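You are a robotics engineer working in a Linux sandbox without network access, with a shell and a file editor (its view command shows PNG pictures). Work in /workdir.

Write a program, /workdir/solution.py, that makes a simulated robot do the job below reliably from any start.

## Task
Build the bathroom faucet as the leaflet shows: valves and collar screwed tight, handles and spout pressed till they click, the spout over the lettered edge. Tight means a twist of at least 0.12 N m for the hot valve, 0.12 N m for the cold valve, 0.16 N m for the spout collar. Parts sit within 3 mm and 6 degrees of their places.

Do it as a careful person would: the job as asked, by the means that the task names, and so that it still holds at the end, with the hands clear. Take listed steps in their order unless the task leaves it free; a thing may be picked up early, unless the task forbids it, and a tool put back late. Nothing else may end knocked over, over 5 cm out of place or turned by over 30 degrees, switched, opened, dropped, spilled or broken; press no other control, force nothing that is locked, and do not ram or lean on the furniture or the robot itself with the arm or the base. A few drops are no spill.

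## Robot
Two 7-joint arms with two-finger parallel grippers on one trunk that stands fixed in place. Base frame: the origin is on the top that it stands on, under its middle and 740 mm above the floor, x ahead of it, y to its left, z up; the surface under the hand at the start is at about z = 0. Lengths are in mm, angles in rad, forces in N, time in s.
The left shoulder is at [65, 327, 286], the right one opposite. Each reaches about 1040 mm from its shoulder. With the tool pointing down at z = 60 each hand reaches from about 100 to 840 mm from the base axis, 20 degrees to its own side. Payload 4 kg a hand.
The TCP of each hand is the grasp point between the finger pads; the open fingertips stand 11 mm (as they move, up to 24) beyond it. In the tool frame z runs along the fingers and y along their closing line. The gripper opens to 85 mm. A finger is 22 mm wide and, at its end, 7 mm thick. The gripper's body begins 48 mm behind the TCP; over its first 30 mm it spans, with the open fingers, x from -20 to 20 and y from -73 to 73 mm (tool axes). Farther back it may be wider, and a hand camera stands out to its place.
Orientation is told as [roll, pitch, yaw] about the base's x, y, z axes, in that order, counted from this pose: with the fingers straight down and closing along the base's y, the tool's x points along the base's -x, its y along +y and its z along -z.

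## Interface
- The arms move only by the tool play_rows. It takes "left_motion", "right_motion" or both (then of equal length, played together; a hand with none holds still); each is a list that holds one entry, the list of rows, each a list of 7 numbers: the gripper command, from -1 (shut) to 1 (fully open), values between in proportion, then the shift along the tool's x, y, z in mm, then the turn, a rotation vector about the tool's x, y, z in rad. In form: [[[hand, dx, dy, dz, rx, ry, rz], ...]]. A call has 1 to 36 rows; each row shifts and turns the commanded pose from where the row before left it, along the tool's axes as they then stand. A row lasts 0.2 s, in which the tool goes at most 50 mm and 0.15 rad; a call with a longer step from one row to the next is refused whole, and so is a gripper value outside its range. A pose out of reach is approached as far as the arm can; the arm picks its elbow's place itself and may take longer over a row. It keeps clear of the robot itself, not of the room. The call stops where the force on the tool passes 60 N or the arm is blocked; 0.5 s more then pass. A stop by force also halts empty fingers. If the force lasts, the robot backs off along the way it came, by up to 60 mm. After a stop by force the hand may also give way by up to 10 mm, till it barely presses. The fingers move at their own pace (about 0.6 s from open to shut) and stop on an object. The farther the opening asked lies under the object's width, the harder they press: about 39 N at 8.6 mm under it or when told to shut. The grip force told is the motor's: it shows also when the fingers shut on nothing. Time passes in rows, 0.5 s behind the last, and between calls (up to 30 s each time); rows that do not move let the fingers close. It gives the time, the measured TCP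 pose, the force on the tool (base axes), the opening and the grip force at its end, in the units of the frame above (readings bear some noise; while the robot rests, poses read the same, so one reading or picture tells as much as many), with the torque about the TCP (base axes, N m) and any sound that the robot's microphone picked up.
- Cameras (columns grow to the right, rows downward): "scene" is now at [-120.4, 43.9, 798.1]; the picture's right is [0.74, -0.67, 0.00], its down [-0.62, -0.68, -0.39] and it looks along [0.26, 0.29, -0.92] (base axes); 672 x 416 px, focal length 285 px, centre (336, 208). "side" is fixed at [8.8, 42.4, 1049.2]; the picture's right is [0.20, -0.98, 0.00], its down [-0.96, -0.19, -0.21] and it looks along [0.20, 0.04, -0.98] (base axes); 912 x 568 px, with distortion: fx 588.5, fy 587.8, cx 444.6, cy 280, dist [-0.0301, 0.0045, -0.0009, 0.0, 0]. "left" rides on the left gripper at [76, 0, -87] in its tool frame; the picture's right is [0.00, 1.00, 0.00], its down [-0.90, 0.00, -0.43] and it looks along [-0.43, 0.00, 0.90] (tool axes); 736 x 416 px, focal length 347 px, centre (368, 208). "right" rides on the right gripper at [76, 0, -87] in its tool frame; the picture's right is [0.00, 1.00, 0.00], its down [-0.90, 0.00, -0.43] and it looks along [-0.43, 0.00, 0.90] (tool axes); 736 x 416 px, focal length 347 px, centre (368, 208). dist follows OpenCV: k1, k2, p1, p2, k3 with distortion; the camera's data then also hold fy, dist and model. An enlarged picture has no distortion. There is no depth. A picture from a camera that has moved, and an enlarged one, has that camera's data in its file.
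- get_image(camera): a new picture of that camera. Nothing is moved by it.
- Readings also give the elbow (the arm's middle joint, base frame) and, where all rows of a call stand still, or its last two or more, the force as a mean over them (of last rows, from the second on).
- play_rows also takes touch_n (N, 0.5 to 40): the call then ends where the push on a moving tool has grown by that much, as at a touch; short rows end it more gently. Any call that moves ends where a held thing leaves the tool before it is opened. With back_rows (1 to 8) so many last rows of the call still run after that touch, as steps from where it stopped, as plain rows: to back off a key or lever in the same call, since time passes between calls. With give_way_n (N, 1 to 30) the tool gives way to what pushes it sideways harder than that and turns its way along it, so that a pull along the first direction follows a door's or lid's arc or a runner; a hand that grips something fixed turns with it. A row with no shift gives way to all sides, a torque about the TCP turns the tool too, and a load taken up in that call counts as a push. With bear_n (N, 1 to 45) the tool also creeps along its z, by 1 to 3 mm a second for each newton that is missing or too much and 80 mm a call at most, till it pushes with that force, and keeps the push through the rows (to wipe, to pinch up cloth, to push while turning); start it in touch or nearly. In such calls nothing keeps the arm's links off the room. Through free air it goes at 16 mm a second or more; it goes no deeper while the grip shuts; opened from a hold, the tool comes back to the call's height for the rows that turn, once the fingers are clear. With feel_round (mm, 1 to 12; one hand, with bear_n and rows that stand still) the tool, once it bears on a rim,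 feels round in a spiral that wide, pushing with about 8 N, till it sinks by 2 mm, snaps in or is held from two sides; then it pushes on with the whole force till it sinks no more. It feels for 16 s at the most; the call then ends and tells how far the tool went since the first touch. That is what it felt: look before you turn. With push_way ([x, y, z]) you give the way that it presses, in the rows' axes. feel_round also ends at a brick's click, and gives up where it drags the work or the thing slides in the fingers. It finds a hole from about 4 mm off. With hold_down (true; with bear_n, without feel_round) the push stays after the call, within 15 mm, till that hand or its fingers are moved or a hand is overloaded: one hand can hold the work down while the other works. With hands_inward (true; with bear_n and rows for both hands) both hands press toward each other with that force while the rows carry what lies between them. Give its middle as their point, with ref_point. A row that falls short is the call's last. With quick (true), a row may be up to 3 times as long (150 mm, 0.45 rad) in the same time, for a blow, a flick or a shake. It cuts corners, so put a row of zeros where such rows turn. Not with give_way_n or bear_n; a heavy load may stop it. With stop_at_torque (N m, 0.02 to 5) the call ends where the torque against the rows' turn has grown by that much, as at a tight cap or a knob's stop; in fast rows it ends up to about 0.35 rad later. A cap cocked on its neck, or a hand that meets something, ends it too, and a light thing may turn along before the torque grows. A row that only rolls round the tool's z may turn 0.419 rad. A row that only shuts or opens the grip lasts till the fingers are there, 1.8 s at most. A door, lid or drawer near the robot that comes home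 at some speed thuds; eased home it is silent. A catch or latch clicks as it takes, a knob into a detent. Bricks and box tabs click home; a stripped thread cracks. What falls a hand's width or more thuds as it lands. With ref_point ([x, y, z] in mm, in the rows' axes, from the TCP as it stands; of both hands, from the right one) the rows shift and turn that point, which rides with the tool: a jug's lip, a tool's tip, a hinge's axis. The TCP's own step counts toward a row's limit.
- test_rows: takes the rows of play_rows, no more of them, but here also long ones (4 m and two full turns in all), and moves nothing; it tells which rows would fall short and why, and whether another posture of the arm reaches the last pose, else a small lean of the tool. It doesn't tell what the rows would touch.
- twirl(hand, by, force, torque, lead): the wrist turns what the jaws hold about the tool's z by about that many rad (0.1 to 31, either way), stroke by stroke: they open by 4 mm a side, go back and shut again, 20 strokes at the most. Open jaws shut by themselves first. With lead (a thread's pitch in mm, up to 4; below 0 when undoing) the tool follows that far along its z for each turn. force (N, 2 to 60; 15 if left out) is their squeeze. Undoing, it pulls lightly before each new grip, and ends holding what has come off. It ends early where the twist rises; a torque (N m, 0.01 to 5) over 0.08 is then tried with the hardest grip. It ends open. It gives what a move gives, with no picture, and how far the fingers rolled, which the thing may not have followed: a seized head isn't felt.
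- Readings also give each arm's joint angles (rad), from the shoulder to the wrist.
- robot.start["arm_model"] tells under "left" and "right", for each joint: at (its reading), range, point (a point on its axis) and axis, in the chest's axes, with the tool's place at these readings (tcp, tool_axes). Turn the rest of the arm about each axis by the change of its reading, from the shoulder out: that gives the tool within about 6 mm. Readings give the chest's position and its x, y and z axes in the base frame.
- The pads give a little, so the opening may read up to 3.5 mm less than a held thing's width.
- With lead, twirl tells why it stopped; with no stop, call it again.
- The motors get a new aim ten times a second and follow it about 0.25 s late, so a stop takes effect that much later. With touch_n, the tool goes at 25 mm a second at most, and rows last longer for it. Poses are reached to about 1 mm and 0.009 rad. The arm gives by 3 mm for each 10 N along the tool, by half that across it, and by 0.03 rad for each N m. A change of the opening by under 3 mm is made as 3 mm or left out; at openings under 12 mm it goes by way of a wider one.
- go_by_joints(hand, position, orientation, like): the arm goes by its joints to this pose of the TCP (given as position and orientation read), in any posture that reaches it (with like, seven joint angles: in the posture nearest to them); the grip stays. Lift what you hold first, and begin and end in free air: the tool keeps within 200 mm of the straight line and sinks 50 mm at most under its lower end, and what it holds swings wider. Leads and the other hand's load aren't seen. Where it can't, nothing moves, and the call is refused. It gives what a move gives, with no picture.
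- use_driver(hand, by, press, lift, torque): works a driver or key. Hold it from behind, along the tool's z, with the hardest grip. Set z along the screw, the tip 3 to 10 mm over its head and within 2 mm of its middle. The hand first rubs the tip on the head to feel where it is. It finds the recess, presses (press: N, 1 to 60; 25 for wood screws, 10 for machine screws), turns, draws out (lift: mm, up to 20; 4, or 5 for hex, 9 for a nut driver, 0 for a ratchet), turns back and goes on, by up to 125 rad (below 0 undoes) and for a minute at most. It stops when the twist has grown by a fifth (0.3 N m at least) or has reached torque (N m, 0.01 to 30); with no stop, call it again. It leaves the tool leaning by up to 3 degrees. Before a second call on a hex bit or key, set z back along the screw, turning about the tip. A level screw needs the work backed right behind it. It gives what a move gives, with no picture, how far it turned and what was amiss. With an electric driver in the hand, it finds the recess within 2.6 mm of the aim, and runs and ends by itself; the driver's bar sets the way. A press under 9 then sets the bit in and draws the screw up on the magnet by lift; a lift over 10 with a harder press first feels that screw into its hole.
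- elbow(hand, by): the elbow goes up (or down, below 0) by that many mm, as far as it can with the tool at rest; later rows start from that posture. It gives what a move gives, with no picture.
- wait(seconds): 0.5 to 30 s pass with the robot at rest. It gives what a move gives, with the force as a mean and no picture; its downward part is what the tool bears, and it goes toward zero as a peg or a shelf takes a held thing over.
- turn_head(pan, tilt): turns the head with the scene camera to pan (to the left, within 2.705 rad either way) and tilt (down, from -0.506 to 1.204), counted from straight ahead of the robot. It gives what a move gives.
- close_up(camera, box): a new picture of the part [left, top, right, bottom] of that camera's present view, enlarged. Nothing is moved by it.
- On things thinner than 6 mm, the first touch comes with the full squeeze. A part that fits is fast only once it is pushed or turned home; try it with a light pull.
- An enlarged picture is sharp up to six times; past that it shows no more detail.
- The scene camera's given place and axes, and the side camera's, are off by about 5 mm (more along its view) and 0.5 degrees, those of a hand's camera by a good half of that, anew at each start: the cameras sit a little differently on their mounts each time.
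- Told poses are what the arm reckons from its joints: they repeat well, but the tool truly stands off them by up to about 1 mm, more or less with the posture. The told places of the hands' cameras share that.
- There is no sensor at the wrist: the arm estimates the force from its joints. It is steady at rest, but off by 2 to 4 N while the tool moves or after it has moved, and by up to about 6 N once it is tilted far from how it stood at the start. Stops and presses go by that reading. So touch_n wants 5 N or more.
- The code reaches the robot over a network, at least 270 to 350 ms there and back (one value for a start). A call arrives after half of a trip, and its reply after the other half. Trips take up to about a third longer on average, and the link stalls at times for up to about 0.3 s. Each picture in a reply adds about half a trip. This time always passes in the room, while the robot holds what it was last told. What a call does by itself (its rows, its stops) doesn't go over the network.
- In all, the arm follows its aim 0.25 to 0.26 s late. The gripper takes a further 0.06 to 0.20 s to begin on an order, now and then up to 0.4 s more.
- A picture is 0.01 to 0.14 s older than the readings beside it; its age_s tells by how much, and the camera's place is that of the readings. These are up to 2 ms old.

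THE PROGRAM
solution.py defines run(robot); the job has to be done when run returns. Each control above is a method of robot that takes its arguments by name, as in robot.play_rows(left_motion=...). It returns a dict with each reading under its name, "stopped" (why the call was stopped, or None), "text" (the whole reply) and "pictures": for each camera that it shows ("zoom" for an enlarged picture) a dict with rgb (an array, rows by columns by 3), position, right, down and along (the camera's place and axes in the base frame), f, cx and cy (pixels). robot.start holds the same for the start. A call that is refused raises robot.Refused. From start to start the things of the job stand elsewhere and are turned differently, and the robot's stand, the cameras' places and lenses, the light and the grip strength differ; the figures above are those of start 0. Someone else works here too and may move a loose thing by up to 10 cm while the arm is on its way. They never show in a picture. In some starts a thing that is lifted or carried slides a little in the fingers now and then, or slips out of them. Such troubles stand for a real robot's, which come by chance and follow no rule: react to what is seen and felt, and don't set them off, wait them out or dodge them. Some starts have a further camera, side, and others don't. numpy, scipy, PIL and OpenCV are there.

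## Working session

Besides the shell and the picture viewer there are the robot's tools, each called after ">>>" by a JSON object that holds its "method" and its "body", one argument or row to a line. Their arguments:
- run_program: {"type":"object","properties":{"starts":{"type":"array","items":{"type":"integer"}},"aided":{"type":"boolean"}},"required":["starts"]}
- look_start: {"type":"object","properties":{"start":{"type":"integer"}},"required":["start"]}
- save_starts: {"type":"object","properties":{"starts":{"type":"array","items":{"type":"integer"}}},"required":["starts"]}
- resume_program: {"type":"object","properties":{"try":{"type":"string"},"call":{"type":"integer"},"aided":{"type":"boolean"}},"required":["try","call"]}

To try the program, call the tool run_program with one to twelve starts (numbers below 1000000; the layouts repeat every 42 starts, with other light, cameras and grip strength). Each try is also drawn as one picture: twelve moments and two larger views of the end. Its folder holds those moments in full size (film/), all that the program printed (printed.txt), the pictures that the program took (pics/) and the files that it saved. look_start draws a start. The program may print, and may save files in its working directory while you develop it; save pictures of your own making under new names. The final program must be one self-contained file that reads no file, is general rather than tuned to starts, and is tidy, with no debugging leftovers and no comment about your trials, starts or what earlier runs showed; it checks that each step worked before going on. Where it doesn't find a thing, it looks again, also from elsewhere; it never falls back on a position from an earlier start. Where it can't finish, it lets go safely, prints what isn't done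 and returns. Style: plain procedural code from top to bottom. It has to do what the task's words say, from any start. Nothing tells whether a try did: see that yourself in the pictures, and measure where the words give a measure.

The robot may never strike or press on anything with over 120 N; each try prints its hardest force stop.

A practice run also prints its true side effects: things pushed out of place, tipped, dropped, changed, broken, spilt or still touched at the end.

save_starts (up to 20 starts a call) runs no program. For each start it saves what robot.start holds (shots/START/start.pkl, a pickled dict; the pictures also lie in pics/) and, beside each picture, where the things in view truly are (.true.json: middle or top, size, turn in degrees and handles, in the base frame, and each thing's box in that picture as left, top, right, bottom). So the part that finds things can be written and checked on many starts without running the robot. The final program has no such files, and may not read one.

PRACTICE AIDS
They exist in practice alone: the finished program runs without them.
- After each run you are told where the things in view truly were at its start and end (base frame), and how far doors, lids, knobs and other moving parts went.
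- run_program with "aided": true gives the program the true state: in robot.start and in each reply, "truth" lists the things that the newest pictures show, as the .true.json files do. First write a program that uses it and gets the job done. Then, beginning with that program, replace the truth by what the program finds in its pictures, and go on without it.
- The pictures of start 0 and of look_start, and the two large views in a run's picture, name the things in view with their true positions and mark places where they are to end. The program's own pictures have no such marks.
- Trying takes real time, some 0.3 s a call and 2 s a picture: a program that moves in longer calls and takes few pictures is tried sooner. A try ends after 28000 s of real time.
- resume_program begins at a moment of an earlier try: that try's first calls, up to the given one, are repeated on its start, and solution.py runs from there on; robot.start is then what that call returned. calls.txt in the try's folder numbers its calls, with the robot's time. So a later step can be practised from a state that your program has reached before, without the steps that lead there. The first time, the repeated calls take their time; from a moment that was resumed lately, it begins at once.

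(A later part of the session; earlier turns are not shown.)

View /workdir/view/m.png

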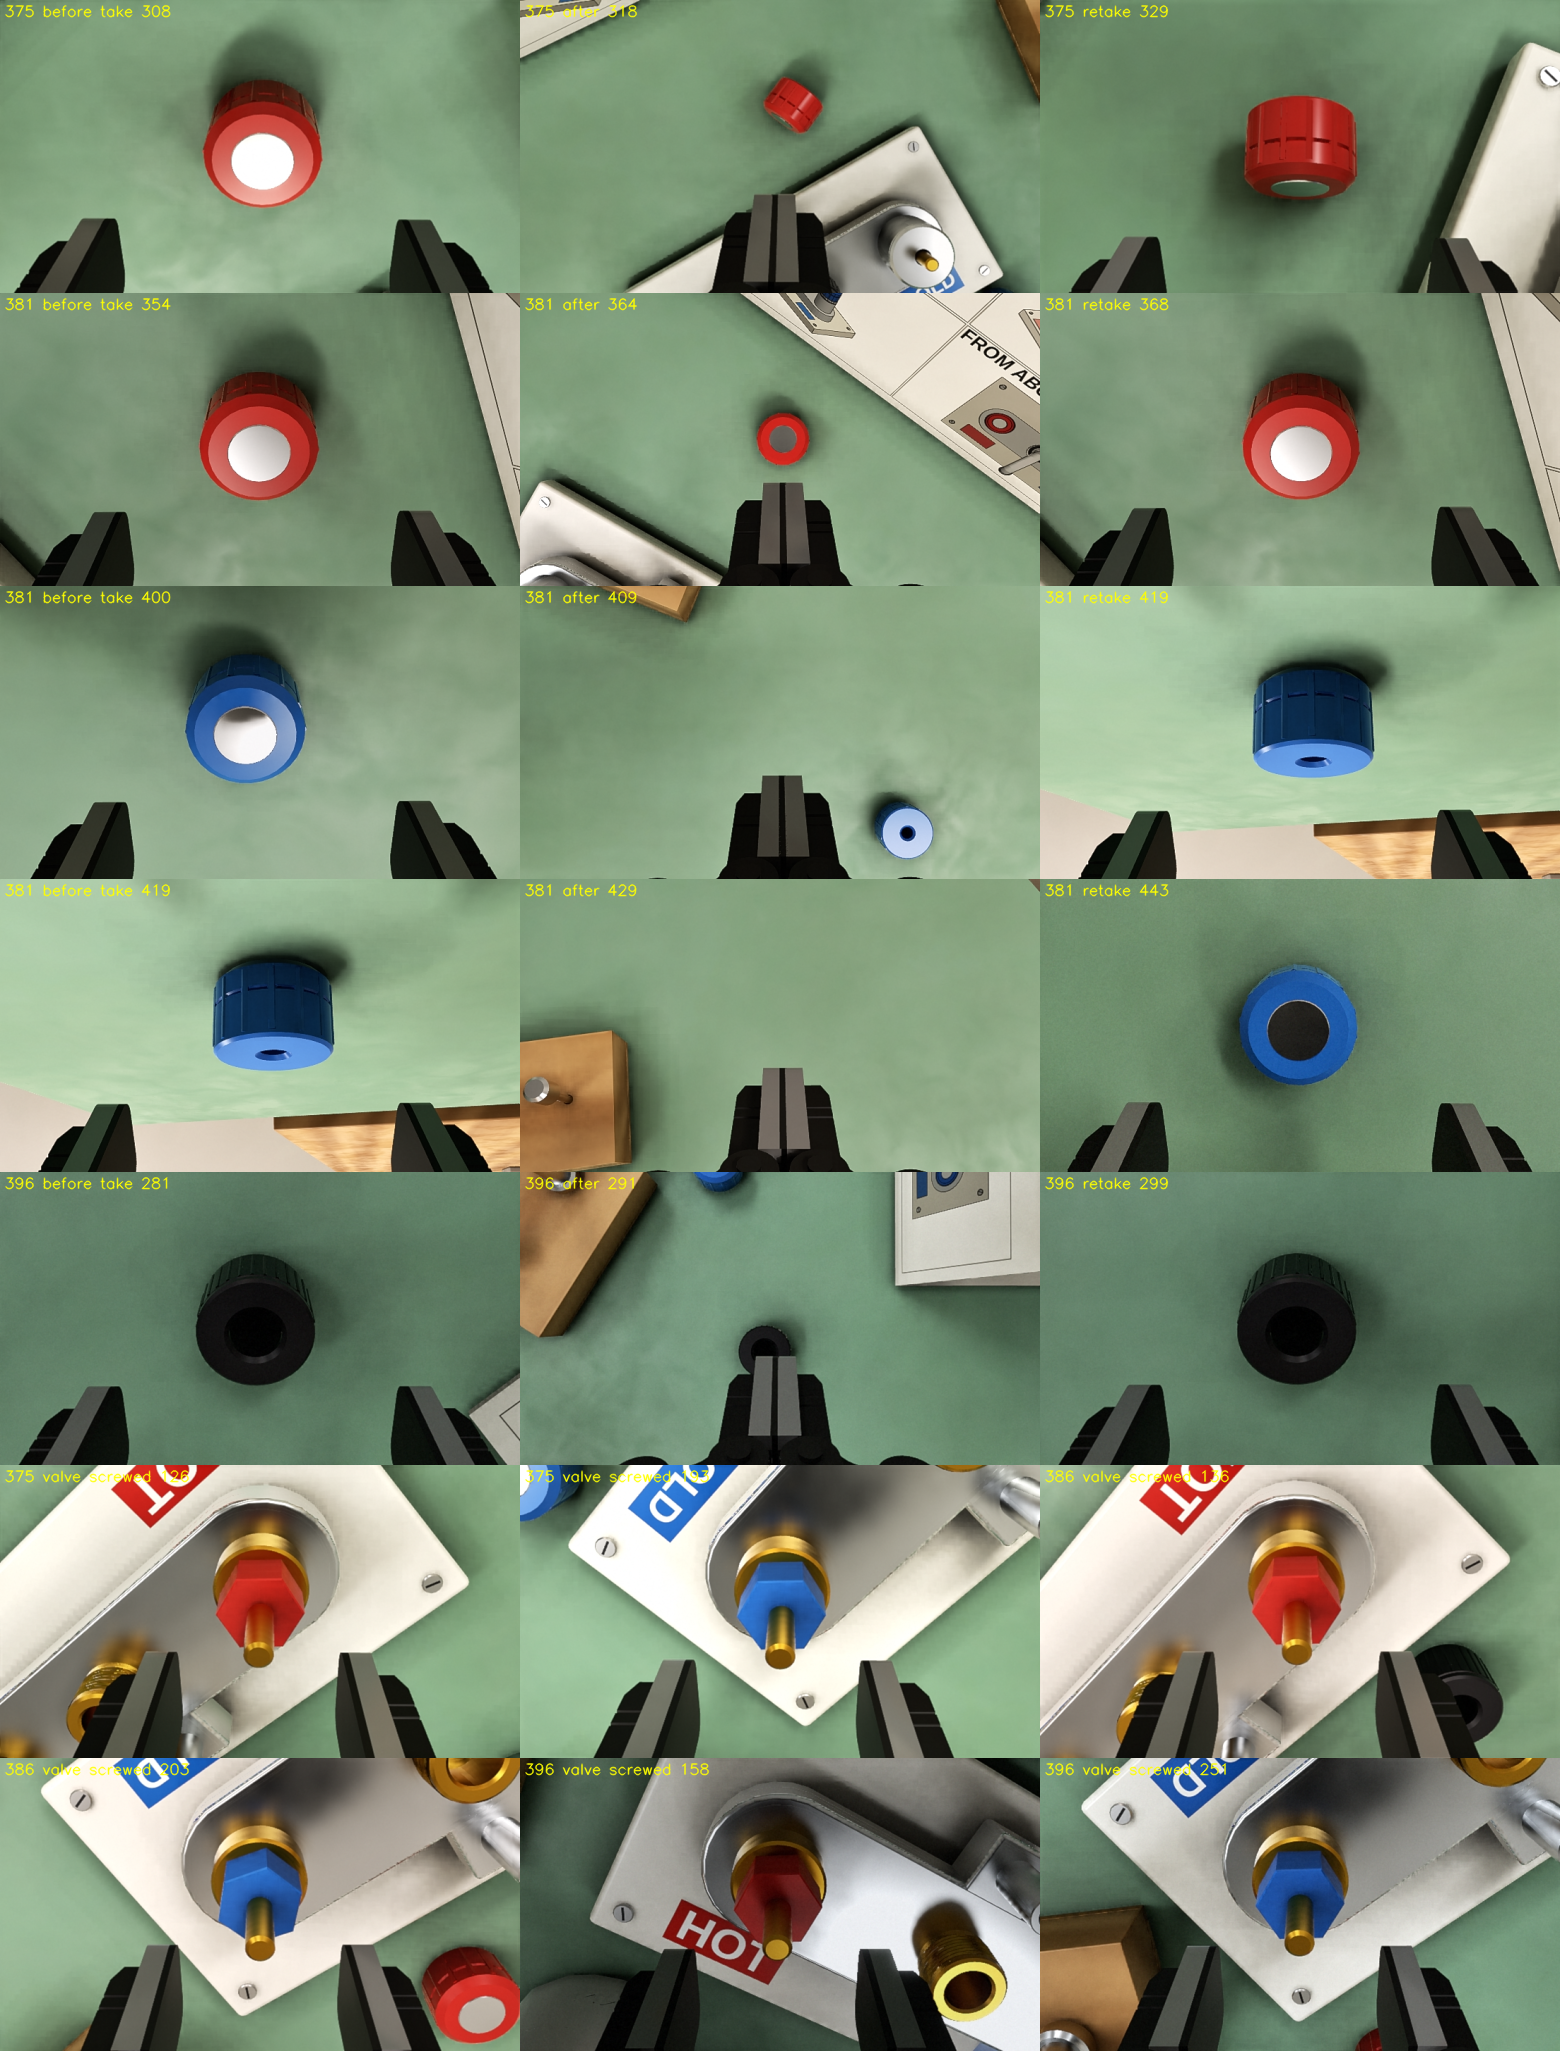

